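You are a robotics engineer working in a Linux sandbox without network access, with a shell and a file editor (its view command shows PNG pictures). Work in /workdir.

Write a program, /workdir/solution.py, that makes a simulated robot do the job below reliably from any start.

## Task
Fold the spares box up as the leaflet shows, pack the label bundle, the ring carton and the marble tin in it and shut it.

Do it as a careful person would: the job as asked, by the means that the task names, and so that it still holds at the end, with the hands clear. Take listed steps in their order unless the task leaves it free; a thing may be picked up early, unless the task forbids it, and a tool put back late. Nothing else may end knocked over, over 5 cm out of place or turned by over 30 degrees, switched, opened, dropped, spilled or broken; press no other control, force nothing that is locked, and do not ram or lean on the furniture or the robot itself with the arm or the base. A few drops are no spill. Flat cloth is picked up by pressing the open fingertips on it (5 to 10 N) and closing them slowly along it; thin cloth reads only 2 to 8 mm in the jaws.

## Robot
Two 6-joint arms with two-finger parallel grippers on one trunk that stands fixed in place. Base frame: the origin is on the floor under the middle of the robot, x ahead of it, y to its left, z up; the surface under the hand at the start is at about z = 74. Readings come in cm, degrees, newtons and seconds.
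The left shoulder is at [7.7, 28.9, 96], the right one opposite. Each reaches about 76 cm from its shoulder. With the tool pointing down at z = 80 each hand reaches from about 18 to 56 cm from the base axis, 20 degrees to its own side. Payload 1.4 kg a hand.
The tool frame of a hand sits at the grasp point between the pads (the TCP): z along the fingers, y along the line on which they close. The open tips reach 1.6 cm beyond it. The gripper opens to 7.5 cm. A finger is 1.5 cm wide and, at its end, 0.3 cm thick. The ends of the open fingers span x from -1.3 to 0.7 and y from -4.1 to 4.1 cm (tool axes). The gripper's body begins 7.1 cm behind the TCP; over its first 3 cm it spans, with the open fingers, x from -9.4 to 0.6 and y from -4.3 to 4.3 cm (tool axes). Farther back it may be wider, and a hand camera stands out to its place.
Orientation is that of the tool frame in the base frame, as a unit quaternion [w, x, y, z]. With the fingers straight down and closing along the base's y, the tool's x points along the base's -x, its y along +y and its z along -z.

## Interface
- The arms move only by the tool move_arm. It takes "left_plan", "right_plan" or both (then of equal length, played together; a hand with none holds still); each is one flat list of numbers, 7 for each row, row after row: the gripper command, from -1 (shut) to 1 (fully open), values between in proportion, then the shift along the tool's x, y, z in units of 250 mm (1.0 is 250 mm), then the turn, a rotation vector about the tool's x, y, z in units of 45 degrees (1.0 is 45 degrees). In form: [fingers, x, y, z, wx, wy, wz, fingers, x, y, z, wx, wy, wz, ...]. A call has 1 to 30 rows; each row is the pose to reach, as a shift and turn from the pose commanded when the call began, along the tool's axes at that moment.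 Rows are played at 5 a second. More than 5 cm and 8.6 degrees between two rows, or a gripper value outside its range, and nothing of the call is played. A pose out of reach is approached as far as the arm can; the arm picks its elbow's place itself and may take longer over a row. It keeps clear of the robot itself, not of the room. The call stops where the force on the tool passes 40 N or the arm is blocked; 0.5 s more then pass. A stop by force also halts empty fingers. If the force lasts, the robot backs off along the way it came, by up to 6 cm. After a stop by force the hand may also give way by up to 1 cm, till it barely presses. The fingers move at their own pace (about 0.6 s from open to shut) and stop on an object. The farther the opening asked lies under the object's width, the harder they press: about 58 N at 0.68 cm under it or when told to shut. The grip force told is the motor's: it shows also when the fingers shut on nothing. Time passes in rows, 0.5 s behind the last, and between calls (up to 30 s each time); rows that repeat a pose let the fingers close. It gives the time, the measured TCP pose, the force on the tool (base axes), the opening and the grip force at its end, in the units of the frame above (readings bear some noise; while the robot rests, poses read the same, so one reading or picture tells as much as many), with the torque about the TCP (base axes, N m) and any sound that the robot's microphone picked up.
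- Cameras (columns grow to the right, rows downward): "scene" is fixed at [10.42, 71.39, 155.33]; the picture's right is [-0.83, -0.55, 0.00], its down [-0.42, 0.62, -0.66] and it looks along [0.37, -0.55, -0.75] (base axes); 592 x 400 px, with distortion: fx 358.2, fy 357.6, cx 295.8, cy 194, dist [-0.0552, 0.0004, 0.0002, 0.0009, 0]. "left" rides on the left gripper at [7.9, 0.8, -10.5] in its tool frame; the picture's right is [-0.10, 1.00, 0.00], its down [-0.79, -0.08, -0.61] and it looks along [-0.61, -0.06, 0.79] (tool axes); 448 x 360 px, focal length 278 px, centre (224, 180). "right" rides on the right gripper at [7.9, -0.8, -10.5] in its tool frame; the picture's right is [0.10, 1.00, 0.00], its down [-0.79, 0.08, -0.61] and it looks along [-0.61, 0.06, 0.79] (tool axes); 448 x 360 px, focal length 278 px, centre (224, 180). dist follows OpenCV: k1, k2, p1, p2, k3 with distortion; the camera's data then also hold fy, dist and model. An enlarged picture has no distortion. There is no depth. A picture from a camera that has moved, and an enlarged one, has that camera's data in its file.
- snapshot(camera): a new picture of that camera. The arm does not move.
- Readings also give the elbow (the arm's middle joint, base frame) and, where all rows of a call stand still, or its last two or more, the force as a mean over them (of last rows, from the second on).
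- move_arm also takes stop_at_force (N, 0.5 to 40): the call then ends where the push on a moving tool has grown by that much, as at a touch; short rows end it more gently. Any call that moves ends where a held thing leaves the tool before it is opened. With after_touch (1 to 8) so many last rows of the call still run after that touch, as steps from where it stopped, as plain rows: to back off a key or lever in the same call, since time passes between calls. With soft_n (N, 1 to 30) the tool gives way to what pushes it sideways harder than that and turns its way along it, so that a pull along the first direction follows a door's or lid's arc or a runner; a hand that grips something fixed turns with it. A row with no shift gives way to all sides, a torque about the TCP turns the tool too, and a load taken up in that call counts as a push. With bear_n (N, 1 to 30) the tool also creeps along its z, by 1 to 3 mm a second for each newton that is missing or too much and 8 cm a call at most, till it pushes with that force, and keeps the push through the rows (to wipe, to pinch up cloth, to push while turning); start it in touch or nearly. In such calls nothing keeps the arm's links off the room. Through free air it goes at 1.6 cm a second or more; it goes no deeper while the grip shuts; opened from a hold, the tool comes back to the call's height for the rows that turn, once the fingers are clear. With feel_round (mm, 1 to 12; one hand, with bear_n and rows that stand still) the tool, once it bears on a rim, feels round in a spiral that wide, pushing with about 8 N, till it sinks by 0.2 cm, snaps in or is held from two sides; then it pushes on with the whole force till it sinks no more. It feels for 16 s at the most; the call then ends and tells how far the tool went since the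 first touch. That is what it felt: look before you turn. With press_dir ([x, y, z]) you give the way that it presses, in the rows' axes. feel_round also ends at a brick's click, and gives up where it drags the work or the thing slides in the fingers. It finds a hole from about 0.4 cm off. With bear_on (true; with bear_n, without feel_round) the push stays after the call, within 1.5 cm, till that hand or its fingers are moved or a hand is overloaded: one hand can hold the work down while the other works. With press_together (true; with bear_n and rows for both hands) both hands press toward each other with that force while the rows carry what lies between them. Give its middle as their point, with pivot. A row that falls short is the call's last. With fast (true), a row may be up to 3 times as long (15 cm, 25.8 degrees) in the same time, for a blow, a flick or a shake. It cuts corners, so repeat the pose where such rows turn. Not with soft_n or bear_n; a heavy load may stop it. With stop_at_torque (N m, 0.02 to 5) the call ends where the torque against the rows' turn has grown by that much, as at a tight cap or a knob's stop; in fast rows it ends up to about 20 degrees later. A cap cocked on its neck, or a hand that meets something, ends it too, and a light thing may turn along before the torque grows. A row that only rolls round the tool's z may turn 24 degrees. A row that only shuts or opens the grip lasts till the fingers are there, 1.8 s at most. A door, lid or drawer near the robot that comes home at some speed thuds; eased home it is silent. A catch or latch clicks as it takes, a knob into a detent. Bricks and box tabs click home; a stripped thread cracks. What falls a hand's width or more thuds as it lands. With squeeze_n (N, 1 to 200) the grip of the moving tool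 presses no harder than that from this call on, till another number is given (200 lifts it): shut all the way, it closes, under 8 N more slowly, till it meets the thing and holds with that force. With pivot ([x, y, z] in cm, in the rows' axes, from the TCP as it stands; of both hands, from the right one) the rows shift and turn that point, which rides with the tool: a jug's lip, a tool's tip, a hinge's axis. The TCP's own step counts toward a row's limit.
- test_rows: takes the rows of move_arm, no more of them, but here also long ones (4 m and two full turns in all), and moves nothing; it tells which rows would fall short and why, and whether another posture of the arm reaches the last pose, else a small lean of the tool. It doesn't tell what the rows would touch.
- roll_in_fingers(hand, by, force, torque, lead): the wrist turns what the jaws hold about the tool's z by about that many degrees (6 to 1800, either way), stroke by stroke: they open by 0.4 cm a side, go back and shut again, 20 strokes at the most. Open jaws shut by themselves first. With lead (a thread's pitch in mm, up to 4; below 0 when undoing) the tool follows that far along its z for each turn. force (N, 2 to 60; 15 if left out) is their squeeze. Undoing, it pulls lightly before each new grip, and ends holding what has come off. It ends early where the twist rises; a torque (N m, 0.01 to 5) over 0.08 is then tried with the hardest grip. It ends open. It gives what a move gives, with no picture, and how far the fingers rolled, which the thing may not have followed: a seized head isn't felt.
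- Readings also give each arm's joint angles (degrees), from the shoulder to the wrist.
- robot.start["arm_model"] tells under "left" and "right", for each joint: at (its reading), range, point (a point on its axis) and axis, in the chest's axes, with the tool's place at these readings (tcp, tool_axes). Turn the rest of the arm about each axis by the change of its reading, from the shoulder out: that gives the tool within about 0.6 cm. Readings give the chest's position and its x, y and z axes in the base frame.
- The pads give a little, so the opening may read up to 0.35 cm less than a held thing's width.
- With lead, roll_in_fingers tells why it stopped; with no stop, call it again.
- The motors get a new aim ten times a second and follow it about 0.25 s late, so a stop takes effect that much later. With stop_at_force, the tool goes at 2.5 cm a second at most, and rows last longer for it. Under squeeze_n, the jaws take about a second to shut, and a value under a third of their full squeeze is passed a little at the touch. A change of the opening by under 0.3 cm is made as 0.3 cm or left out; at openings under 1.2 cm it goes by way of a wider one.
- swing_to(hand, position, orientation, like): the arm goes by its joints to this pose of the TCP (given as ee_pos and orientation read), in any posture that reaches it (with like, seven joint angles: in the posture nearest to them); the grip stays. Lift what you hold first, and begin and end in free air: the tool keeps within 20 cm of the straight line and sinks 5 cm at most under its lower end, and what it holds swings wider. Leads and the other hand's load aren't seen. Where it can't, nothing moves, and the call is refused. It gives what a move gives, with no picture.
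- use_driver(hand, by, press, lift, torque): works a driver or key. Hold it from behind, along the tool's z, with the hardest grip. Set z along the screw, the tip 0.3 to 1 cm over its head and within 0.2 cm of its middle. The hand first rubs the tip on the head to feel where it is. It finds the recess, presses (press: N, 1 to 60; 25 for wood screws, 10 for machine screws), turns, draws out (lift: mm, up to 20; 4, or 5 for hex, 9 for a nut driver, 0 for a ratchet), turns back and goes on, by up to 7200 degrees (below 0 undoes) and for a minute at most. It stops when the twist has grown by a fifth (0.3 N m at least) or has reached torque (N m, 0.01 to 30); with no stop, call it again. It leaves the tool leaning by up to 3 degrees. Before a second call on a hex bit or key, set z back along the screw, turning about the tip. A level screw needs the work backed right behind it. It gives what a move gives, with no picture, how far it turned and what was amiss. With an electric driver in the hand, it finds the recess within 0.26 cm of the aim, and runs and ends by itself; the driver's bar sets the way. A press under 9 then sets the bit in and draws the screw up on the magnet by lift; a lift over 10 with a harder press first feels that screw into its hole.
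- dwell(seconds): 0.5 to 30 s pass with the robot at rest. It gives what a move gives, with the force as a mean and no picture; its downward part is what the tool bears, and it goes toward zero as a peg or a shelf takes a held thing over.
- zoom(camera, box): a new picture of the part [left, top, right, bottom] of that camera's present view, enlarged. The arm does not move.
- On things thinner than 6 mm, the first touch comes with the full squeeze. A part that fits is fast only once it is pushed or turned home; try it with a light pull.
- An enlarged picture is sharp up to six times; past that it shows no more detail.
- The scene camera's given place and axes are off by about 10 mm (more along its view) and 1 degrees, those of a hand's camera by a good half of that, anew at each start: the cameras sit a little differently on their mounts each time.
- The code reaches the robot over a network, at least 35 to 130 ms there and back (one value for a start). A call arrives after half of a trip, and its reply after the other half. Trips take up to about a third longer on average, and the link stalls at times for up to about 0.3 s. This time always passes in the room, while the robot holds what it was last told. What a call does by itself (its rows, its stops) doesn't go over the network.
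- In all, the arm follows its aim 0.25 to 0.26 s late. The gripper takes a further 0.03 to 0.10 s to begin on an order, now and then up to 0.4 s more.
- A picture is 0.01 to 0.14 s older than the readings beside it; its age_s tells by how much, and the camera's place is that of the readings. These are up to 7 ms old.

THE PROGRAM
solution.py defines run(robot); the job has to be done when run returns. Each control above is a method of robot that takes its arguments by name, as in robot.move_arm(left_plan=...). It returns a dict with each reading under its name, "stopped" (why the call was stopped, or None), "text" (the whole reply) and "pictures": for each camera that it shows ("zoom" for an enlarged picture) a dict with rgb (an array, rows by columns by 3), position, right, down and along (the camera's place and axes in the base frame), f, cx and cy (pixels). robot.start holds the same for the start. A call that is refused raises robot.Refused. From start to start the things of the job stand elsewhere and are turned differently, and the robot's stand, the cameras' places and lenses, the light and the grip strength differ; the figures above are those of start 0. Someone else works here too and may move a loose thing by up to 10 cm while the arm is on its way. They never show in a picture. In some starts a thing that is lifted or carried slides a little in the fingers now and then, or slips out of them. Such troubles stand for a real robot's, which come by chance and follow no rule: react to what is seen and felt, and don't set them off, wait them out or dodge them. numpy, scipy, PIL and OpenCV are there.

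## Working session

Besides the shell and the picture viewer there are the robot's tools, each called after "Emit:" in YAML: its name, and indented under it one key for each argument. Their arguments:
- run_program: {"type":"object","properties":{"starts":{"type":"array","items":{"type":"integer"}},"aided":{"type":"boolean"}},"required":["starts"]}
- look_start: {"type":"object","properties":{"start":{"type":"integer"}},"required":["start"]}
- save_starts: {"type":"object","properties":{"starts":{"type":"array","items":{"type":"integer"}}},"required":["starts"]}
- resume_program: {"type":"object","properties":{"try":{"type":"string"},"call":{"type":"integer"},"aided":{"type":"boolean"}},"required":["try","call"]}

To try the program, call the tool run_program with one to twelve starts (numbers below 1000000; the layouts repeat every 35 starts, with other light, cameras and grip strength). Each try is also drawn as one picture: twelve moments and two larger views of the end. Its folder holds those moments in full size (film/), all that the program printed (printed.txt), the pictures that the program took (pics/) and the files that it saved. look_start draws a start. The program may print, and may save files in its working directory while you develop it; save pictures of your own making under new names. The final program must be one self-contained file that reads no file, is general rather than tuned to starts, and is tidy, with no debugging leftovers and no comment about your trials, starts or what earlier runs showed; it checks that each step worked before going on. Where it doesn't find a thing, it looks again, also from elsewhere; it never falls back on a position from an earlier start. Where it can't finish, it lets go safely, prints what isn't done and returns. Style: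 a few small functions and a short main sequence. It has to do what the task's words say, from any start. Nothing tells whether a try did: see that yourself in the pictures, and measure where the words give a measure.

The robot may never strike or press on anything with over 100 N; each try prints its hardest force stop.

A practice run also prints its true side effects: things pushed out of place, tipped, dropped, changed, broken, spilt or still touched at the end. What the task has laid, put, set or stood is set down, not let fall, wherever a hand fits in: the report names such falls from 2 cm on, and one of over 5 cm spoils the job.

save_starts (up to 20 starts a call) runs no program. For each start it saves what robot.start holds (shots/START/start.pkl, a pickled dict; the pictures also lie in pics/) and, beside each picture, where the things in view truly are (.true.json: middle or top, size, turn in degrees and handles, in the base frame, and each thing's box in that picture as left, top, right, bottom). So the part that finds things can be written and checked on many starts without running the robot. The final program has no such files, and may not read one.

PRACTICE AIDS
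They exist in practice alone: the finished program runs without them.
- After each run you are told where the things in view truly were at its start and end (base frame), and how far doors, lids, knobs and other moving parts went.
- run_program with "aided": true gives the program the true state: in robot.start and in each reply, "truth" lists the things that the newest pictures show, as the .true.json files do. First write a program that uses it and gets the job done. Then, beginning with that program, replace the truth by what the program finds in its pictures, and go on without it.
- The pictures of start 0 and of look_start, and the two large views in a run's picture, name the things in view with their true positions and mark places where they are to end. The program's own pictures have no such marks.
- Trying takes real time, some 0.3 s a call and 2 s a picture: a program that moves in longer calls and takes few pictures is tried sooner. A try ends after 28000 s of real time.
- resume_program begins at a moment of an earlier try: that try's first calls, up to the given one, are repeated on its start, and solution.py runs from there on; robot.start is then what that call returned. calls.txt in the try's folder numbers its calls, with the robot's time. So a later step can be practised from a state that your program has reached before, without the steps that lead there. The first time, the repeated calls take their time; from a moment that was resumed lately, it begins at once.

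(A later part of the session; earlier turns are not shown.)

```bash
cd /workdir && cat parts/5_fold.py
```

```text
# ---------------------------------------------------------------- folding

def hinge_frame(bench, name, along):
    """A frame on the table under a flat panel's hinge: x away from the panel, y along the hinge."""
    panel = PANELS[name]
    axis = np.array([*panel.axis, 0.0])
    return bench.box @ Frame(np.column_stack([np.cross(axis, UP), axis, UP]), (*panel.hinge, 0) + along * axis)


def aside(bench, arm, goal):
    """A waypoint like goal, but on the arm's own side of the box, out of the other hand's way."""
    x, y, z = goal.tool.t
    y = max(y, bench.box.t[1] + 14) if arm.side == "left" else min(y, bench.box.t[1] - 17)
    place = np.array([np.clip(x, 30, 44), y, max(z, TABLE + 11)])
    swing = bearing(place - SHOULDER[arm.side]) - bearing(goal.tool.t - SHOULDER[arm.side])
    return Way(Frame(turn(swing * UP) @ goal.tool.R, place), goal.width, np.zeros(3), 3)


def come_in(bench, arm, *route, **options):
    bench.move(arm, aside(bench, arm, route[0]), *route, **options)


def let_go(bench, *arms, height=7.5):
    """Ease the hands' push, take them straight up to a height over the table, and then aside."""
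    routes = {}
    for arm in arms:
        here, goal = arm.tool, arm.goal
        above = Way(Frame(t=max(0, TABLE + height - arm.tip()[2]) * UP) @ here, goal.width, np.zeros(3), 1.5)
        routes[arm] = [*[Way(here, goal.width, goal.push * share, 1) for share in (0.6, 0.3, 0)], above, aside(bench, arm, above)]
    bench.move_both(routes, in_step=True)


def hold_down(bench, arm, spot, roll, force, width=5.0, lean=0, toward=None, brace=(0, 0)):
    """Press the card to the table at a spot (box frame) with the fingertips, and stay so."""
    point, roll = bench.box((*spot, CARD)[:3]), bench.box.yaw + roll
    R = reaching(arm, point, roll, roll + 180 if toward is None else bench.box.yaw + toward, lean)
    come_in(bench, arm, way(point + 9 * UP, R, width), way(point + 2 * UP, R, width), way(point, R, width, push=-3 * UP, step=0.7),
            *[way(point, R, width, push=bench.box.R @ (*brace, -force) * share) for share in (0.5, 0.75, 1, 1)])


class Lever:
    """The rear finger of an open hand at work on a panel, placed by its distance from the hinge and its height."""

    def __init__(self, bench, arm, name, along, length, roll, effort, grip, lean=8):
        self.bench, self.arm, self.hinge, self.flat = bench, arm, hinge_frame(bench, name, along), bench.angles.get(name, 0) < 9
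        self.length, self.roll, self.effort, self.grip, self.lean, self.finger = length, roll, effort, grip, lean, -np.sign(roll)

    def at(self, u, z, forward=0, up=0, step=1.0, width=OPEN, lean=0):
        R = self.hinge.R @ pointing(self.roll, self.lean + lean)
        return way(self.hinge(u, 0, z), R, width, self.finger, self.hinge.R @ (forward, 0, up), step)

    def tip(self):
        return self.hinge.inv(self.arm.tip(self.finger))[::2]

    def move(self, *route):
        self.bench.move(self.arm, *route)

    def meet_edge(self):
        """Set the fingertip on the table and bring its pad hard against the panel's edge."""
        at, length = self.at, self.length
        self.move(at(-1.1 - length, 1.3), *[at(-1.1 - length, 0, 0, -3, 0.5)] * 2)
        u, z = self.tip()
        floor, press = (z, -2) if z > -0.6 else (-0.9, 0)
        for forward in (6, 8, 9):
            self.move(*[at(u + 0.5, floor, forward * share, press) for share in (0.5, 1, 1)])
            u = self.tip()[0]
            if u > -0.7 - length:
                break
        self.move(*[at(u, floor - 0.3, self.grip * share, 1.5 * press) for share in (0.6, 0.9, 0.9)])

    def pry(self):
        """Lift the flat panel by the friction of the pad on its edge; gives the height to which it held."""
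        at, length, grip, lift, angle = self.at, self.length, self.grip, 0.6 * self.effort, 0
        self.meet_edge()
        u, z = self.tip()
        shift = u + length

        def on_edge(angle):
            c, s, up = np.cos(np.radians(angle)), np.sin(np.radians(angle)), np.interp(angle, (0, 2, 12), (-1.5, 1, lift))
            return at(shift - length * c, z + length * s, grip * c + up * s, up * c - 0.7 * grip * s)

        for stage in np.split(42 * np.linspace(0, 1, 24) ** 1.3, (13, 19)):
            self.move(*map(on_edge, stage))
            u, rise = self.tip() - (0, z)
            if np.hypot(min(u - shift, 0), rise) < length - 1.1 or u - shift > 1.5 - length * np.cos(np.radians(stage[-1])):
                self.move(at(u - 1, 4.5))
                break
            angle = np.degrees(np.arcsin(np.clip(rise / length, 0, 0.9)))
            shift, lift = u + length * np.cos(np.radians(angle)), lift + np.clip(0.15 * (stage[-1] - angle), -1, 1)
        self.hinge = self.hinge @ Frame(t=(np.clip(shift - 0.3, -1.5, 1.5), 0, 0))
        self.move(at(-1.2 - length, 0.6 * self.tip()[1]))
        return length * np.sin(np.radians(angle))

    def behind(self, angle, force, step=0.8):
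        """The waypoint at which the finger, from behind the panel, holds it at this angle."""
        c, s, late = np.cos(np.radians(angle)), np.sin(np.radians(angle)), np.clip((angle - 45) / 40, 0, 1)
        edge = np.array([-self.length * c, max(self.length * s - 1.3, 0.1)])
        face = (self.length - 1.1) * np.array([-c, s]) + (-0.15 * s, CARD / 2 - 0.15 * c)
        along = np.interp(angle, (25, 60), (5, 0))
        return self.at(*(edge + late * (face - edge)), force * s + along * c, force * c - along * s / 2, step,
                       np.interp(angle, (45, 85, 140, 170), (OPEN, 3, 3, 2)), np.interp(angle, (85, 160), (0, 14)))

    def angle(self):
        u, z = self.tip()
        return np.degrees(np.arctan2(z - CARD / 2, -u))

    def loosen(self):
        """Pry the panel up, if it is still flat, till its edge stays off the table."""
        if not self.flat:
            come_in(self.bench, self.arm, self.at(-0.9 - self.length, 9, step=2.5), self.at(-0.9 - self.length, 2, step=1.5))
            return self
        come_in(self.bench, self.arm, self.at(2 - self.length, 8, step=2.5, width=3), self.at(1 - self.length, 3.5, step=2, width=5))
        if not any(self.pry() > 2.2 for attempt in range(3)):
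            raise Stuck("the finger slips off the card's edge")
        return self

    def fold(self, end):
        """Fold the loosened panel to the angle end, hold it there, and let it spring back."""
        force, done = self.effort, min(88, end - 15)
        angles = [angle for angle in (6, 9, 12, 15, 19, 24, 30, 37, 45, 52, 60, 67, 74, 81) if angle < done]
        self.move(self.at(-0.9 - self.length, 0.1), *[self.behind(angle, force * min(1, angle / 60)) for angle in (*angles, done, done)])
        for goal in (*np.linspace(done, end, 3)[1:], end):
            force += np.clip(0.2 * (done - self.angle()), -2, 2)
            self.move(*[self.behind(angle, force) for angle in (*np.linspace(done, goal, 4)[1:], goal)])
            done = goal
        self.bench.wait(1)
        self.move(*[self.behind(end * (0.55 + 0.45 * share), 0.5 * force * share, 1.2) for share in np.linspace(1, 0, 6)])


def fold_side(bench, s, end):
    if s < 0:
        hold_down(bench, bench.left, (6, 0), 260, 18, 0, 28, 255, (-5, 0))
        Lever(bench, bench.right, ("side", s), -4.5, 5.3, -90, 5.3, 10.5).loosen().fold(end)
    else:
        hold_down(bench, bench.right, (-4.5, 1), 275, 18, 0, 30, 50, (3, 0))
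        Lever(bench, bench.left, ("side", s), -3, 5.3, 90, 5.3, 10.5).loosen().fold(end)
    let_go(bench, bench.left, bench.right)


def ear_ways(s, e, angle):
    """The directions (box frame) along an ear at this angle, and in which it swings on."""
    c, n = np.cos(np.radians(angle)), np.sin(np.radians(angle))
    return np.array([-s * n, e * c, 0]), np.array([-s * c, -e * n, 0])


def fold_back_ear(bench, s, end):
    """Sweep a back ear round with the outer fingertip, pushing low so that its side stays upright."""
    def at(angle, rise=0.0, gap=0.0, step=0.8):
        along, ahead = ear_ways(s, 1, angle)
        lean, z, width = (np.interp(angle, (0, 50, 120), values) for values in ((3, 6, 20), (1.3, 1.4, 1.8), (5.5, 3.5, 3)))
        R = pointing(268, lean, bearing(ahead))
        point = (s * 10.15, 7.57, z + rise) + 4.3 * along - (CARD / 2 + gap) * ahead - R @ (0.6, -0.25 * s * (angle > 90), 0)
        return way(bench.box(point), bench.box.R @ R, width, -s, 1.5 * bench.box.R @ ahead * (gap == 0), step)

    hold_down(bench, bench.right, (2, -16), 180, 10)
    swing_ear(bench, bench.left, at, end)


FINGER = np.array([(x, y, -h) for h, back, thick in ((0, -0.7, 0.25), (1.5, -2.3, 0.5)) for x in (0.6, back) for y in (0, thick)])


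def fold_front_ear(bench, s, end):
    """Sweep a front ear round with the inner finger and pinch it toward its side, which the back ear props up."""
    R = reaching(bench.right, bench.box(s * 9, -4, 4), bench.box.yaw + 270, bench.box.yaw + (65 if s > 0 else 90), 10, 15)
    offsets = FINGER * (1, s, 1) @ R.T @ bench.box.R

    def at(angle, rise=0.0, gap=0.0, step=0.8):
        along, ahead = ear_ways(s, -1, angle)
        reach = np.interp(angle, (0, 90, 140), (5.0, 4.2, 4.2))
        point = (s * 10.15, -7.57, 3.5 + 0.7 * rise) + reach * along - (np.max(offsets @ ahead) + CARD / 2 + gap) * ahead
        width = np.clip(10.15 - s * point[0] + np.interp(angle, (80, 125), (2.2, CARD / 2)), 2.0, OPEN)
        return way(bench.box(point), R, width, s, 2 * bench.box.R @ ahead * (gap == 0 and angle < 110), step)

    hold_down(bench, bench.left, (-2, 15), 190, 10)
    swing_ear(bench, bench.right, at, end)


def swing_ear(bench, arm, at, end):
    """Take an ear well past square, as it springs back, along the waypoints that at gives for its angles."""
    come_in(bench, arm, at(0, 6.5, 2, 2.5), at(0, gap=2, step=1.5), *map(at, range(0, 46, 15)))
    bench.move(arm, *map(at, (60, 75, 90, 90)))
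    bench.move(arm, *map(at, np.linspace(102, end, 5)), at(end), at(end))
    bench.wait(1)
    bench.move(arm, *[at(angle, gap=0.1, step=1.2) for angle in np.linspace(end, 70, 5)], at(70, 6.5, 0.3, 1.5))
    let_go(bench, bench.left, bench.right, height=9)


def slope(angle):
    """The direction (inward, up) of a panel that is folded by this angle."""
    return np.array([-np.cos(np.radians(angle)), np.sin(np.radians(angle))])


class Front:
    """The right hand at work on the front wall and its rolled rim; places are (inward, up) from the wall's hinge."""

    def __init__(self, bench, arm):
        self.bench, self.arm, self.hinge = bench, arm, hinge_frame(bench, "front", 2)

    def at(self, place, lean, width, finger=0, push=(0, 0), step=0.8):
        R = self.hinge.R @ turn((0, -lean, 0)) @ pointing(90, 12, -90)
        return way(self.hinge(place[0], 0, place[1]), R, width, finger, self.hinge.R @ (push[0], 0, push[1]), step)

    def move(self, *route, **options):
        self.bench.move(self.arm, *route, **options)

    @staticmethod
    def on_inner(front, top, inner, length):
        return (0, CARD / 2) + 5.33 * slope(front) + 0.69 * slope(front + top) + length * slope(front + top + inner)

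    def raise_wall(self):
        """Push the loosened wall up with the back of a finger."""
        def behind(angle, force):
            return self.at(8.3 * slope(angle), np.interp(angle, (40, 80), (40, 25)), 1.5, 1, force * slope(min(angle + 120, 200)))

        self.move(self.at((-13, 3), 40, 1.5, 1, step=2), self.at((-12, 1.8), 40, 1.5, 1), self.at((-9, 2), 40, 1.5, 1),
                  *[behind(angle, 3) for angle in (*range(17, 95, 7), 94)])
        self.move(*[behind(angle, 0) for angle in (85, 72, 60, 50)], self.at((-9, 9), 25, 1.5, 1, step=2))

    def crease_rim(self):
        """Pinch the inner wall and twist it while pressing down, so that the rim's creases give and not the one below."""
        def holding(front, top, inner, share=0.0, width=0, length=2.7, step=0.8):
            return self.at(self.on_inner(front, top, inner, length), 90 - front - top - inner, width, 0, share * np.array([-3, -13]), step)

        come_in(self.bench, self.arm, self.at((-6, 13), 8, 6, step=2), self.at((-5.1, 6.8), 8, 6))
        self.move(*[self.at((-5.1, 6.8), 8, 0)] * 5, squeeze_n=35)
        self.move(holding(25, 38, 15, 0.4), holding(5, 42, 30, 0.9), holding(0, 43, 35, 1))
        for inner in (55, 70, 85):
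            self.move(*[holding(0, 43, angle, 1) for angle in (inner - 10, inner, inner)])
        self.move(holding(0, 35, 55, 0.7), holding(30, 28, 42))
        self.move(*[holding(30, 28, 42, 0, 4)] * 3, holding(30, 28, 42, 0, 4, 7.5, 1.5))

    def roll(self):
        """Stand the wall up with the outer finger, and take the inner wall down over the ears with the inner one."""
        def standing(front, lean, width, force):
            return self.at((0, CARD / 2) + 4.3 * slope(front) - 0.15 * slope(front + 90), lean, width, -1, force * slope(front + 90))

        def rolling(total, force, forward=0):
            inner = max(total - 180, 8)
            tip = self.on_inner(88, total - 88 - inner, inner, 4.0) - 0.15 * slope(total + 90)
            height = np.interp(total, (180, 215, 245, 270), (3.8, 2.5, 1.8, 1.5))
            span = tip - (-0.4, height)
            return self.at(tip, bearing(span), np.linalg.norm(span), 1, force * slope(np.interp(total, (230, 270), (270, 300))) + (forward, 0))

        come_in(self.bench, self.arm, self.at((-8, 9), 30, OPEN, -1, step=2), self.at((-6.5, 3), 35, OPEN, -1, step=1.5), standing(20, 35, OPEN, 0))
        self.move(*[standing(front, lean, OPEN, 0.04 * front) for front, lean in ((35, 35), (50, 38), (65, 44), (78, 52), (85, 52))])
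        self.move(*[standing(85, 52, width, 3.4) for width in (6.8, 6.1, 6.1)])
        for stage in (((150, 0, 3), (160, 1.5, 2), (170, 3, 1)), ((180, 5, 0), (184, 6, 0)), ((175, 2, 1.5), (168, 1.5, 1.5)),
                      ((180, 5, 0), (190, 8, 0), (197, 8, 0)), ((205, 8, 0), (215, 8, 0)), ((225, 7, 0), (235, 6, 0)), ((247, 5, 0), (260, 3, 0))):
            self.move(*[rolling(*step) for step in (*stage, stage[-1])])


    def square_up(self):
        """Squeeze the two walls together, which squares the rim and brings the tabs over their slots."""
        for lean in (0, -4, -5):
            self.move(*[self.at((0.35, 1.0), lean, 0)] * 6, squeeze_n=200)
        self.move(*[self.at((0.35, 1.0), 0, 4)] * 4, self.at((0.35, 8), 0, 4))


def hold_floor(bench):
    hold_down(bench, bench.left, (-2.5, 1.5), 230, 18, 0, 25, 285, (0, -3))


def raise_front(bench):
    hold_floor(bench)
    Lever(bench, bench.right, "front", 2, 11.2, 90, 3.4, 13).loosen()
    Front(bench, bench.right).raise_wall()
    let_go(bench, bench.left, bench.right, height=11)


def crease_front(bench):
    park(bench, bench.right)
    Front(bench, bench.left).crease_rim()
    let_go(bench, bench.left, height=11)


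def roll_front(bench):
    hold_floor(bench)
    front = Front(bench, bench.right)
    front.roll()
    front.square_up()
    let_go(bench, bench.left, bench.right, height=9)


def latch_front(bench):
    """Press on the front wall's rim; tells whether both tabs were heard to click home."""
    rim, R = bench.box(0, -7.4, 5.7), bench.box.R @ pointing(90)
    park(bench, bench.right)
    come_in(bench, bench.left, way(rim + 3 * UP, R, 5), way(rim + 0.8 * UP, R, 5, step=0.7))
    heard = bench.move(bench.left, *[way(rim, R, 5, push=-force * UP) for force in np.repeat((5, 10, 16, 24, 32), 3)])
    let_go(bench, bench.left, height=10)
    return heard.count("click") >= 2
```

```bash
cd /workdir && cat parts/6_lid.py parts/8_job.py parts/4z_survey.py; cat runs/088_start17/solution.py
```

```text
def fold_lid_panel(bench, name, end):
    """Fold a wing or the flap right over onto the lid, so that it springs back to a little past square."""
    holding, along, *working = {
        ("wing", -1): (((1, 19.5), 190, 17.5, 0, 38, 80, (-3, 1)), 23, -90, 4.5, 10),
        ("wing", 1): (((-4, 17.5), 350, 16, 0, 15, 65, (3, 1)), -19.7, 90, 4.5, 9),
        "flap": (((-3, 19.5), 150, 16, 0, 35, 80, (0, 4)), -3, -90, 5.0, 10)}[name]
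    lever = Lever(bench, bench.left, name, along, 4.45, *working)
    bench.move(bench.left, lever.at(-3, 10, step=3, width=3))
    hold_down(bench, bench.right, *holding)
    lever.loosen().fold(end)
    let_go(bench, bench.left, bench.right)


def on_lid(angle, length):
    """A place (inward, up from the back wall's hinge) on the lid when it has swung by this angle; the wall goes first."""
    return (0, CARD / 2) + 5.29 * slope(min(angle, 90)) + length * slope(angle)


def behind_lid(bench, angle, force=2.0, shift=(0, 0), step=1.2):
    """The waypoint at which the shut fingers hold the lid at this angle from outside."""
    hinge, stand_off = hinge_frame(bench, "back", 0), np.interp(angle, (20, 60, 90, 170), (3.0, 1.2, 0.3, CARD / 2))
    u, z = on_lid(angle, np.interp(angle, (20, 55, 90), (13.2, 12.2, 9.0))) - np.interp(angle, (135, 150), (0, 1.5)) * slope(angle) - stand_off * slope(angle + 90) + shift
    forward, up = force * slope(angle + 90)
    R = hinge.R @ pointing(-90, np.interp(angle, (60, 100, 150), (45, 32, 38)))
    return way(hinge(u, 0, z), R, 0, 0, hinge.R @ (forward, 0, up), step)


def raise_lid(bench):
    """Stand the back wall and the lid up, and let them spring back."""
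    lever = Lever(bench, bench.left, "back", -2, 20.2, -90, 2.5, 6, 36)
    bench.move(bench.left, lever.at(-26, 10, step=3), lever.at(-25, 2.5, step=2))
    hold_down(bench, bench.right, (3, -1), 270, 16, 0, 28, 90, (0, 2))
    lever.pry()
    bench.move(bench.left, lever.at(-26, 8, step=2), behind_lid(bench, 13, 0, (-8, 4), 2), behind_lid(bench, 13, 0, (-6, 0.5), 2), behind_lid(bench, 13, 0))
    bench.move(bench.left, *[behind_lid(bench, angle) for angle in (*range(20, 91, 10), 90)])
    bench.move(bench.left, *[behind_lid(bench, angle, 0) for angle in (75, 60, 45)], behind_lid(bench, 45, 0, (-5, 0), 2), behind_lid(bench, 45, 0, (-6, 8), 3))
    let_go(bench, bench.right)


def astride(bench, angle, flap, force=0.0, gap=0.0, shift=(0, 0), step=0.8):
    """The waypoint at which the right hand has one finger on the lid and the other on its flap, at these angles."""
    hinge, inward = hinge_frame(bench, "back", 0), slope(angle + flap + 90)
    tip = on_lid(angle, 14.73) + 3.0 * slope(angle + flap) - (CARD / 2 + gap) * inward + shift
    span = on_lid(angle, np.interp(flap, (55, 105), (12.5, 10.8))) - CARD / 2 * slope(angle + 90) + shift - tip
    R = hinge.R @ turn((0, bearing(span * (-1, 1)), 0)) @ pointing(-90, 20, 90)
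    forward, up = -force * slope(angle) - (0, 1.5 * (shift == (0, 0)))
    return way(hinge(tip[0], 0, tip[1]), R, np.linalg.norm(span), -1, hinge.R @ (forward, 0, up), step)


def backing(bench, force, shift=(0, 0), step=0.8):
    """The waypoint at which the left hand's shut fingers hold the back wall upright."""
    hinge = hinge_frame(bench, "back", 0)
    return way(hinge(shift[0] - 0.45, 0, 4.2 + shift[1]), hinge.R @ pointing(-90, 38), 0, 0, hinge.R @ (force, 0, -0.5 * force), step)


def pressing(bench, angle, force, step=0.8):
    hinge, (u, z) = hinge_frame(bench, "back", 0), on_lid(angle, 12.3) + (0, CARD / 2)
    return way(hinge(u, 0, z), hinge.R @ turn((0, 5, 0)) @ pointing(-90, 20, 90), 5.5, 1, -force * UP, step)


def shut_lid(bench):
    left, right = bench.left, bench.right
    hold_down(bench, right, (10.5, -3.2, 5.45), 180, 10, 0, 43, 90)
    bench.move(left, behind_lid(bench, 40, 0, (-5, 5), 3), behind_lid(bench, 40, 0, (-3, 0), 2), *[behind_lid(bench, angle) for angle in range(40, 101, 10)])
    bench.move(left, *[behind_lid(bench, angle) for angle in (110, 120, 130, 138)])
    here = right.tool
    bench.move(right, Way(here, 0, np.zeros(3), 0.5), Way(Frame(t=bench.box.R @ (1, -3, 3)) @ here, 0, np.zeros(3), 1),
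               Way(Frame(t=bench.box.R @ (0, -10, 8)) @ here, 0, np.zeros(3), 2))
    bench.move(left, *[behind_lid(bench, angle) for angle in (146, 152)])
    bench.move(right, astride(bench, 150, 50, 0, 1, (6, 1.5), 2), astride(bench, 150, 50, 0, 1, (1, 1.5), 1.5), astride(bench, 156, 50, 0, 0.3))
    bench.move(left, behind_lid(bench, 152, 0, (-1, 1.5)), backing(bench, 0, (-3, 4), 1.5), backing(bench, 0, (-3, 0.5), 1.5), backing(bench, 1))
    for angle, flap, force in ((156, 65, 2), (156, 80, 4), (157, 92, 5.5), (159, 104, 7), (163, 104, 7), (167, 102, 6)):
        bench.move_both({left: [backing(bench, force + 1)] * 2, right: [astride(bench, angle, flap, force)] * 2}, in_step=True)
    bench.move_both({left: [backing(bench, 3)] * 2, right: [astride(bench, 167, 90, 0, 0.5), pressing(bench, 168, 2)]}, in_step=True)
    for angle, force in ((173, 4), (178, 6), (181, 8), (182, 12)):
        bench.move_both({left: [backing(bench, 3)] * 2, right: [pressing(bench, angle, force)] * 2}, in_step=True)
    bench.move_both({left: [backing(bench, 0), backing(bench, 0, (-2, 0))], right: [pressing(bench, 182, 8)] * 2}, in_step=True)
    bench.move(right, pressing(bench, 180, 0), pressing(bench, 172, 0))
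    let_go(bench, left, right, height=14)
# ---------------------------------------------------------------- the job

def achieve(bench, what, done, step, y=18, tries=4):
    """Repeat a step, with a look at the box after each time, till it is seen to be done."""
    for attempt in range(tries):
        if done():
            return
        try:
            step()
        except Stuck as why:
            print(f"Trying again to {what}: {why}")
            let_go(bench, bench.left, bench.right, height=12)
        survey(bench, y)
    if not done():
        raise Stuck(f"couldn't {what}")


def crease(bench, name, fold, least, end, y=18):
    """Fold a panel so far that it stays at the angle least or more; each time a little farther."""
    def step():
        nonlocal end
        rest = bench.angles.get(name, 0)
        end = min(end + (least + 3 - rest) * 1.5 * (rest > least - 20), 178)
        bench.angles[name] = rest
        fold(end)

    achieve(bench, f"fold the {name if isinstance(name, str) else name[0]}", lambda: bench.angles.get(name, 0) >= least, step, y)


def fold_sides(bench):
    for s in (-1, 1):
        crease(bench, ("side", s), lambda end: fold_side(bench, s, end), 74, 144)


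def fold_ears(bench):
    for s in (-1, 1):
        crease(bench, ("ear", s, 1), lambda end: fold_back_ear(bench, s, end), 84, 166)
    for s in (-1, 1):
        crease(bench, ("ear", s, -1), lambda end: fold_front_ear(bench, s, end), 78, 158)


def fold_front(bench):
    achieve(bench, "raise the front wall", lambda: bench.angles.get("front", 0) > 15, lambda: raise_front(bench))
    achieve(bench, "crease the front wall's rim", lambda: bench.angles.get("top", 0) > 30, lambda: crease_front(bench), tries=2)
    achieve(bench, "roll the inner wall in", lambda: bench.angles.get("top", 0) + bench.angles.get("inner", 0) > 165, lambda: roll_front(bench))
    if not latch_front(bench):
        raise Stuck("the front wall's tabs didn't click home")
    survey(bench)


def shift_tray(bench, target):
    def step():
        slide(bench, {bench.left: (0, 24), bench.right: (0, 0)}, target)
        let_go(bench, bench.left, bench.right)

    achieve(bench, "slide the box along", lambda: np.linalg.norm((bench.box.t - target.t) * (1, 0.5, 0)) < 1.2 and abs(bench.box.yaw) < 4, step, 27)


def fold_lid_panels(bench):
    for name, least, end in ((("wing", -1), 87, 174), (("wing", 1), 87, 174), ("flap", 48, 106)):
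        crease(bench, name, lambda end: fold_lid_panel(bench, name, end), least, end, 33)
def look_down(bench, arm, y):
    """The waypoint from which a hand's camera looks down on the box, from beyond its own end."""
    point, s = bench.box(0, y, 17), 1 if arm.side == "left" else -1
    return way(point, reaching(arm, point, bench.box.yaw + 180 - 80 * s, bearing(bench.box(6, y - 10 * s, 0) - point) if s > 0 else None, 16), step=3)


def survey(bench, y=18):
    """Look at the box with both hands' cameras, and update its place and hinge angles."""
    views = {bench.left: y, bench.right: -14} if y else {bench.right: -14}
    bench.move_both({arm: arm.unwound([look_down(bench, arm, y)]) for arm, y in views.items()})
    measure_box(bench, {arm: bench.picture(arm.side) for arm in views})


import sys; sys.path.insert(0,'/workdir')
from dev import *
core.measure_box=measure_cheat
@guard
def run(robot):
    b=fresh(robot); D.verbose=False
    if MOCK:
        mockup(b)
        def once(b,what,done,step,y=18,tries=4): step(); survey(b,y)
        core.achieve=once; core.latch_front=lambda b,f=core.latch_front: f(b) or True
    else:
        find_blank(b); log('found',fm(b.box.t),b.box.yaw,angs())
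        lay_out(b,on_table(37.5,15,0)); log('laid',fm(b.box.t),b.box.yaw,angs())
        park(b,b.right); gauge(b,b.left,2.5); park(b,b.left); gauge(b,b.right,.01); park(b,b.right)
    survey(b); save(b,'cal'); D.verbose=not MOCK
    fold_sides(b); save(b,'sides')
    fold_ears(b); save(b,'ears')
    fold_front(b); save(b,'front')
    shift_tray(b,on_table(37.2,3,0)); save(b,'shifted')
    fold_lid_panels(b); save(b,'wings')
    raise_lid(b); survey(b,None); save(b,'raised')
    shut_lid(b); survey(b); state()
```

```bash
cd /workdir && cat parts/2_vis.py parts/4_cal.py
```

```text
# ---------------------------------------------------------------- the box's shape

CARD = 0.27
Panel = namedtuple("Panel", "parent hinge axis corners")


def both(corners):
    """Complete the corners of a panel that is symmetric about the box's middle line."""
    return corners + [(-x, y) for x, y in reversed(corners)]


def box_panels():
    """The blank's panels in flat box coordinates, each after its parent; -1 is the near side."""
    panels = {
        "floor": Panel(None, (0, 0), (1, 0), both([(10.15, -7.9), (10.15, 7.9)])),
        "front": Panel("floor", (0, -7.9), (-1, 0), both([(10.2, -13.23), (10.2, -7.9)])),
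        "top": Panel("front", (0, -13.23), (-1, 0), both([(9.95, -13.92), (9.95, -13.23)])),
        "inner": Panel("top", (0, -13.92), (-1, 0), both(
            [(3.9, -19.1), (4.1, -19.4), (7.1, -19.4), (7.3, -19.1), (9.7, -19.1), (9.93, -13.92)])),
        "back": Panel("floor", (0, 7.9), (1, 0), both([(10.1, 7.9), (10.1, 13.19)])),
        "lid": Panel("back", (0, 13.19), (1, 0), both([(9.7, 13.19), (9.7, 27.92)])),
        "flap": Panel("lid", (0, 27.92), (1, 0), both([(9.3, 27.92), (8.3, 32.35)])),
    }
    ear = [(10.4, 7.57), (15.3, 7.57), (15.3, 11.5), (14.3, 13.45), (10.4, 13.45)]
    wing = [(9.7, 13.7), (11.3, 14.6), (12.8, 16.3), (14.15, 18.6), (14.15, 25.4), (9.7, 27.2)]
    for s in (-1, 1):
        side = [(10.15, -7.57), (15.45, -7.57), (15.45, 7.57), (10.15, 7.57)]
        panels["side", s] = Panel("floor", (s * 10.15, 0), (0, -s), [(s * x, y) for x, y in side][::s])
        panels["wing", s] = Panel("lid", (s * 9.7, 0), (0, -s), [(s * x, y) for x, y in wing][::s])
        for e in (-1, 1):
            panels["ear", s, e] = Panel(("side", s), (0, e * 7.57), (e, 0), [(s * x, e * y) for x, y in ear][::s * e])
    return panels


PANELS = box_panels()


def folded(angles):
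    """For each panel, the frame that takes its flat coordinates to where these hinge angles put it."""
    frames = {None: Frame()}
    for name, panel in PANELS.items():
        R, pivot = turn(angles.get(name, 0) * np.array([*panel.axis, 0.0])), np.array([*panel.hinge, CARD / 2])
        frames[name] = frames[panel.parent] @ Frame(R, pivot - R @ pivot)
    return frames


def within(points, corners, margin=0.0):
    """Which flat points lie in a panel, taken as convex and grown by a margin."""
    hull = cv2.convexHull(np.float32(corners))[:, 0]
    sides = np.roll(hull, -1, axis=0) - hull
    outward = np.c_[sides[:, 1], -sides[:, 0]] / np.linalg.norm(sides, axis=1)[:, None]
    return np.all(points[:, :2] @ outward.T - (hull * outward).sum(1) < margin, axis=1)


def cut_edges(step=0.5):
    """Points along the blank's cut edges: their panels' numbers, flat places and outward normals."""
    found = []
    for number, (name, panel) in enumerate(PANELS.items()):
        corners = np.array(panel.corners)
        for a, b in zip(corners, np.roll(corners, -1, axis=0)):
            length = np.linalg.norm(b - a)
            count, normal = round(length / step), np.array([b[1] - a[1], a[0] - b[0]]) / length
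            found += [(number, *(a + (b - a) * (k + 0.5) / count), 0, *normal, 0) for k in range(count if length > 0.5 else 0)]
    found = np.array(found)
    beyond = found[:, 1:4] + 0.05 * found[:, 4:]
    found = found[~np.any([within(beyond, panel.corners) & (found[:, 0] != number)
                           for number, panel in enumerate(PANELS.values())], axis=0)]
    return found[:, 0].astype(int), found[:, 1:4] + CARD / 2 * UP, found[:, 4:]


EDGE_PANEL, EDGE_POINT, EDGE_NORMAL = cut_edges()


def place_points(frames, owners, points):
    names = list(PANELS)
    R, t = np.array([frames[name].R for name in names]), np.array([frames[name].t for name in names])
    return np.einsum("nij,nj->ni", R[owners], points) + t[owners]


def first_panel(frames, eye, points, margin=0.0):
    """For rays from the eye through points: the nearest panel met (-1 for none) and where (1 is at the point)."""
    nearest, depth = np.full(len(points), -1), np.full(len(points), np.inf)
    for number, (name, panel) in enumerate(PANELS.items()):
        start, rays = frames[name].inv(eye), (points - eye) @ frames[name].R
        share = (CARD / 2 - start[2]) / np.where(abs(rays[:, 2]) < 1e-6, 1e-6, rays[:, 2])
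        met = (share > 0) & (share < depth) & within(start + share[:, None] * rays, panel.corners, margin)
        nearest[met], depth[met] = number, share[met]
    return nearest, depth


# ---------------------------------------------------------------- pictures

def stated_camera(picture):
    return Frame(np.column_stack([picture["right"], picture["down"], picture["along"]]), picture["position"])


def pixels(picture, points):
    """Where points, given in the camera's frame, show in its picture."""
    x, y = (points[..., k] / np.maximum(points[..., 2], 0.1) for k in (0, 1))
    if "dist" in picture:
        k1, k2, p1, p2, k3 = picture["dist"]
        r = np.minimum(x * x + y * y, 2)
        gain = 1 + r * (k1 + r * (k2 + r * k3))
        x, y = x * gain + 2 * p1 * x * y + p2 * (r + 2 * x * x), y * gain + p1 * (r + 2 * y * y) + 2 * p2 * x * y
    return np.stack([picture["f"] * x + picture["cx"], picture.get("fy", picture["f"]) * y + picture["cy"]], -1)


def sample(image, at, border=cv2.BORDER_CONSTANT):
    at = at.astype(np.float32)
    return cv2.remap(image, at[..., 0], at[..., 1], cv2.INTER_LINEAR, borderMode=border)


def shades(picture):
    """The picture's log brightness, and where it is brown as card and table are, not grey as the robot is."""
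    rgb = cv2.GaussianBlur(picture["rgb"].astype(np.float32), (0, 0), 0.8) + 4
    brown = (rgb[..., 0] - rgb[..., 2]) / (rgb[..., 0] + rgb[..., 2]) > 0.13
    return np.log(rgb[..., 0] + rgb[..., 1]), cv2.erode(brown.astype(np.float32), np.ones((3, 3)))


def slopes(light, brown, blur, floor):
    """The direction in which the brightness grows, weakened where it hardly changes."""
    slope = np.dstack(np.gradient(cv2.GaussianBlur(light, (0, 0), blur)))
    return (slope * (brown / (np.linalg.norm(slope, axis=-1) + floor))[..., None]).astype(np.float32)


def rim(frames, eye):
    """The cut edges that the eye sees against the table: their panels, flat points and flat outward normals."""
    eyes = np.array([frames[name].inv(eye) for name in PANELS])[EDGE_PANEL] - EDGE_POINT
    facing = np.sign(eyes[:, 2]) * np.where((eyes * EDGE_NORMAL).sum(1) > 0, -1, 1)
    points = EDGE_POINT + np.outer(facing, UP) * CARD / 2
    free = first_panel(frames, eye, place_points(frames, EDGE_PANEL, EDGE_POINT + 0.45 * EDGE_NORMAL))[0] < 0
    return EDGE_PANEL[free], points[free], EDGE_NORMAL[free]


def search_blank(picture, camera):
    """The place of the flat blank that fits the picture best, and how well (0 to 1)."""
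    scale, half = 1.5, 57
    x, y = np.meshgrid(np.arange(-10, 100, 1 / scale), np.arange(-45, 75, 1 / scale), indexing="ij")
    at = pixels(picture, camera.inv(np.dstack([x, y, np.full_like(x, TABLE)])))
    light, brown = shades(picture)
    slope = slopes(sample(light, at, cv2.BORDER_REPLICATE), sample(brown, at), 0.8, 0.06)
    _, points, normals = rim(folded({}), 100 * UP)
    found = []
    for yaw in range(-180, 180, 3):
        stencil, R = np.zeros((2 * half + 1, 2 * half + 1, 2), np.float32), turn(yaw * UP)
        cells = np.round(points @ R.T * scale).astype(int) + half
        np.add.at(stencil, (cells[:, 0], cells[:, 1]), -(normals @ R.T)[:, :2])
        score = sum(cv2.filter2D(slope[..., k], -1, stencil[..., k], borderType=cv2.BORDER_CONSTANT) for k in (0, 1))
        found.append((score.max() / len(points), x.flat[score.argmax()], y.flat[score.argmax()], yaw))
    score, *place = max(found)
    return on_table(*place), score


def nudged(frame, change):
    return Frame(turn(change[3:6]) @ frame.R, frame.t + change[:3])


def in_picture(picture, camera, frames, edges):
    """Pixels of edge points and the outward normals there."""
    owners, points, normals = edges
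    at, on, out = (pixels(picture, camera.inv(place_points(frames, owners, points + 0.1 * shift)))
                   for shift in (0, np.cross(UP, normals), normals))
    across = (on - at)[:, ::-1] * (1, -1)
    across /= np.linalg.norm(across, axis=1, keepdims=True) + 1e-9
    return at, across * np.sign(((out - at) * across).sum(1))[:, None]


def edge_offsets(light, brown, at, across, reach):
    """How far along each normal the picture falls from bright to dark, and where it clearly does."""
    steps = np.arange(-reach - 2, reach + 2.1, 0.5)
    lines = at[:, None] + steps[:, None] * across[:, None]
    values, usable, steps = sample(light, lines), sample(brown, lines) > 0.9, steps[2:-2]
    fall = np.where(usable[:, :-4] & usable[:, 4:], values[:, :-4] - values[:, 4:], 0)
    best = (fall * (1 - 0.5 * (steps / (reach + 1)) ** 2))[:, 1:-1].argmax(1) + 1
    a, b, c = (fall[np.arange(len(best)), best + k] for k in (-1, 0, 1))
    return steps[best] + 0.25 * np.clip((a - c) / np.minimum(a - 2 * b + c, -1e-6), -2, 2), (b > 0.07) & (a > 0) & (c > 0)


def aim_camera(picture, camera, sweep=10):
    """Turn a roughly known camera (box frame) till the flat blank's outline lies on the picture's edges."""
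    slope = slopes(*shades(picture), 3, 0.02)[..., ::-1].copy()
    frames = folded({})
    edges = [part[::2] for part in rim(frames, camera.t)]
    swings = [(i, j) for i in range(-sweep, sweep + 1) for j in range(-sweep, sweep + 1)]
    found = []
    for twist in range(-8, 9, 2):
        R = camera.R @ turn([(i, j, twist) for i, j in swings])
        across = in_picture(picture, Frame(camera.R @ turn(twist * UP), camera.t), frames, edges)[1]
        score = -(sample(slope, pixels(picture, (edges[1] - camera.t) @ R)) * across).sum((1, 2))
        found.append((score.max(), R[score.argmax()]))
    return Frame(max(found, key=lambda item: item[0])[1], camera.t)


def fit_edges(picture, model, spread, reaches):
    """Fit the numbers that model turns into (camera in the box frame, panel frames) to the picture's edges.

    They are expected near zero, within spread. Gives them, their information matrix and the matched points' panels.
    """
    light, brown = shades(picture)
    x, prior = np.zeros(len(spread)), np.diag(1.0 / np.square(spread))
    for reach in reaches:
        camera, frames = model(x)
        edges = rim(frames, camera.t)
        at, across = in_picture(picture, camera, frames, edges)
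        offset, clear = edge_offsets(light, brown, at, across, reach)
        owners, points, target, across = edges[0][clear], edges[1][clear], ((at * across).sum(1) + offset)[clear], across[clear]

        def miss(x):
            camera, frames = model(x)
            return (pixels(picture, camera.inv(place_points(frames, owners, points))) * across).sum(1) - target

        error = miss(x)
        slope = np.array([(miss(x + 0.01 * step) - error) / 0.01 for step in np.eye(len(x))]).T
        change = np.zeros(len(x))
        for _ in range(5):
            weight = 0.25 / (1 + ((error + slope @ change) / (reach / 3)) ** 2) ** 2
            information = (slope.T * weight) @ slope
            change = -np.linalg.solve(information + prior, (slope.T * weight) @ error + prior @ x)
        x = x + change
    return x, information, owners[abs(miss(x)) < 1.5]


def fingertip_pixels(pictures):
    """Where the two open fingertips show: they stay grey while the brown ground behind them changes."""
    rgb = np.array([picture["rgb"] for picture in pictures], np.float32)
    tint = cv2.GaussianBlur(np.percentile(rgb[..., 0] - rgb[..., 2], 70, axis=0), (0, 0), 0.7)
    tips = []
    for columns in (slice(85, 205), slice(240, 360)):
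        part = tint[95:215, columns]
        grey = part < (np.median(part[:15]) + np.percentile(part, 3)) / 2.4
        labels = cv2.connectedComponents(grey.astype(np.uint8))[1]
        rows, cols = np.nonzero(labels == np.bincount(labels[-1][labels[-1] > 0]).argmax())
        tips.append((cols[rows < rows.min() + 5].mean() + columns.start, rows.min() + 95))
    return np.array(tips)


# ---------------------------------------------------------------- finding the blank and gauging the arms

FINGERTIPS = np.array([[0.55, -3.97, 1.4], [0.55, 3.97, 1.4]])
PARKED = {"left": (31, 39, 91), "right": (31, -34, 91)}
GAUGE_VIEWS = {
    "left": [(50, 22, 81, 165, 30, -100), (33, 32, 81, 140, 35, 110), (31, 35, 84, 100, 25, -40), (31, 7, 84, 85, 30, -70),
             (32, -2, 84, 125, 25, 40), (30, 15, 81, 200, 35, -140), (35, 18, 81, 245, 25, 60), (44, 35, 87, 270, 15, 110)],
    "right": [(49, -16, 88, 245, 25, 100), (42, 1, 82, 295, 25, 130), (30, -5, 80, 320, 35, 110), (29, -8, 83, 275, 25, 70),
              (36, -13, 83, 225, 25, 60), (34, 2, 82, 240, 30, 0), (40, 14, 80, 220, 30, 100), (31, 9, 85, 155, 10, 40)],
}


def park(bench, *arms):
    """Take the hands up and then back to their own sides."""
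    routes = {}
    for arm in arms:
        tool, place = arm.goal.tool, np.array(PARKED[arm.side])
        routes[arm] = [way(np.r_[tool(0, 0, TIP)[:2], max(tool.t[2], 86)], tool.R, arm.goal.width),
                       way(place, pointing(bearing(place - SHOULDER[arm.side]) + 180), step=3)]
    bench.move_both(routes)


def sight(bench, arm, picture, sweep):
    """Where the picture of the flat blank puts the arm's camera in the box frame, and how firmly; None if unclear."""
    rough, frames = aim_camera(picture, bench.box.inv @ arm.camera, sweep), folded({})
    x, information, matched = fit_edges(picture, lambda x: (nudged(rough, x), frames), [2] * 3 + [4] * 3, (14, 8, 5, 3, 3))
    if len(matched) < 60:
        return None
    doubt = np.linalg.inv(information + 1e-3 * np.eye(6)) + np.diag([0.08] * 3 + [0.15] * 3) ** 2
    return arm.joints, nudged(rough, x), np.linalg.cholesky(np.linalg.inv(doubt)).T


def solve_flaws(bench, arm, sights, pictures, box_spread):
    """Fit the arm's flaws and the box's place to these sights; gives the number of sights that agree."""
    tips = fingertip_pixels(pictures) if len(pictures) > 5 else None
    spread = np.r_[FLAW_SPREAD, box_spread * np.array([1, 1, 2])]

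    def box_at(x):
        return on_table(*(bench.box.t[:2] + x[16:18]), bench.box.yaw + x[18])

    def misses(x):
        mount, parts = nudged(arm.mount, x[6:12]), []
        for joints, seen, weight in sights:
            camera = box_at(x).inv @ true_tool(arm.side, joints, x) @ mount
            parts.append(weight @ np.r_[camera.t - seen.t, turned(camera.R @ seen.R.T)])
        if tips is not None:
            parts.append(1.5 * (pixels(pictures[0], mount.inv(FINGERTIPS)) - tips).ravel())
        return np.concatenate(parts + [x / spread])

    x = np.r_[arm.flaws, 0, 0, 0]
    for loss in ("soft_l1", "cauchy"):
        x = least_squares(misses, x, loss=loss, f_scale=1.5, x_scale=spread, ftol=1e-3).x
    agreeing = np.sum(np.abs(misses(x)[:6 * len(sights)]).reshape(-1, 6).max(1) < 4)
    arm.flaws, bench.box = x[:16], box_at(x)
    arm.goal = arm.goal._replace(tool=arm.tool)
    return agreeing


def gauge(bench, arm, box_spread):
    """Look at the flat blank from many sides to learn where the hand truly is."""
    sights, pictures = [], []
    for view in GAUGE_VIEWS[arm.side]:
        bench.move(arm, way(np.array(view[:3]), pointing(*view[3:])))
        pictures.append(bench.picture(arm.side))
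        seen = sight(bench, arm, pictures[-1], 10 if len(sights) < 3 else 5)
        if seen:
            sights.append(seen)
            agreeing = solve_flaws(bench, arm, sights, pictures, box_spread)
    if len(sights) < 5 or agreeing < 5:
        raise Stuck(f"the {arm.side} hand's camera doesn't make out the blank")


def reaching(arm, point, roll=None, toward=None, least=0, margin=22):
    """An orientation with the least lean at which the arm reaches the point in comfort."""
    outward = bearing(point - SHOULDER[arm.side])
    for lean in range(least, 50, 3):
        R = pointing(outward + 180 if roll is None else roll, lean, outward if toward is None else toward)
        if joints_for(arm.side, Frame(t=-arm.flaws[12:15]) @ way(point, R).tool)[2] > LOWEST[2] + margin:
            break
    return R


def view_blank(bench, arm, box_spread=2.5):
    """Look down on the flat blank; tells whether it lies about where expected."""
    point = bench.box(-3, 9, 17) if arm.side == "left" else bench.box(-3, -15, 15)
    point[0] = max(point[0], 31)
    bench.move(arm, way(point, reaching(arm, point, margin=35), step=3))
    picture = bench.picture(arm.side)
    seen = sight(bench, arm, picture, 10)
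    return seen is not None and solve_flaws(bench, arm, [seen], [picture], box_spread) == 1


def find_blank(bench):
    pictures = bench.robot.start["pictures"]
    for attempt in range(3):
        guesses = [search_blank(picture, stated_camera(picture)) for picture in pictures.values()]
        for bench.box, score in sorted(guesses, key=lambda guess: -guess[1]):
            if score > 0.3 and abs(bench.box.yaw) < 70 and view_blank(bench, bench.left):
                return
        bench.move(bench.left, way(np.array([34 + 5 * attempt, 26 - 12 * attempt, 96]), pointing(180)))
        pictures = {camera: bench.picture(camera) for camera in ("scene", "left")}
    raise Stuck("the box's blank wasn't found")


def slide(bench, spots, target, press=7):
    """Slide the card to a new place under the shut fingers, which press on spots of it (box frame)."""
    places = [bench.box.toward(target, share) for share in np.linspace(0, 1, 6)]

    def at(arm, box, height, push=(0, 0, 0), step=1.0):
        return way(box(*spots[arm], height), reaching(arm, box(*spots[arm], 4)), 0, 0, push, step)

    bench.move_both({arm: [at(arm, places[0], 8, step=3), at(arm, places[0], 2, step=2), at(arm, places[0], 0, -4 * UP, 0.7)]
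                     for arm in spots})
    routes = {}
    for arm, spot in spots.items():
        level, shift = arm.tip()[2] - TABLE, target(*spot, 0) - bench.box(*spot, 0)
        push = press * (0.6 * shift / max(np.linalg.norm(shift), 1.0) - UP)
        routes[arm] = [at(arm, places[0], level, -press * UP)] + [at(arm, box, level, push) for box in places + places[-1:] * 2]
    bench.move_both(routes, in_step=True)
    bench.move_both({arm: [Way(arm.tool, 0, -2 * UP, 1), Way(Frame(t=8 * UP) @ arm.tool, 0, np.zeros(3), 2)] for arm in spots})
    bench.box = target


def lay_out(bench, target):
    """Bring the flat blank to where both hands can work on it."""
    for attempt in range(4):
        if np.linalg.norm((bench.box.t - target.t) * (1, 0.5, 0)) < 0.8 and abs(bench.box.yaw - target.yaw) < 2.5:
            return
        if attempt == 0:
            park(bench, bench.left)
            view_blank(bench, bench.right, 0.1)
        slide(bench, {arm: (np.clip(1.2 * (32 - bench.box(0, y, 0)[0]), 0, 7.5), y)
                      for arm, y in ((bench.left, 18), (bench.right, -16.3))}, target)
        park(bench, bench.right)
        if not view_blank(bench, bench.left):
            raise Stuck("the blank was lost from sight")
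```

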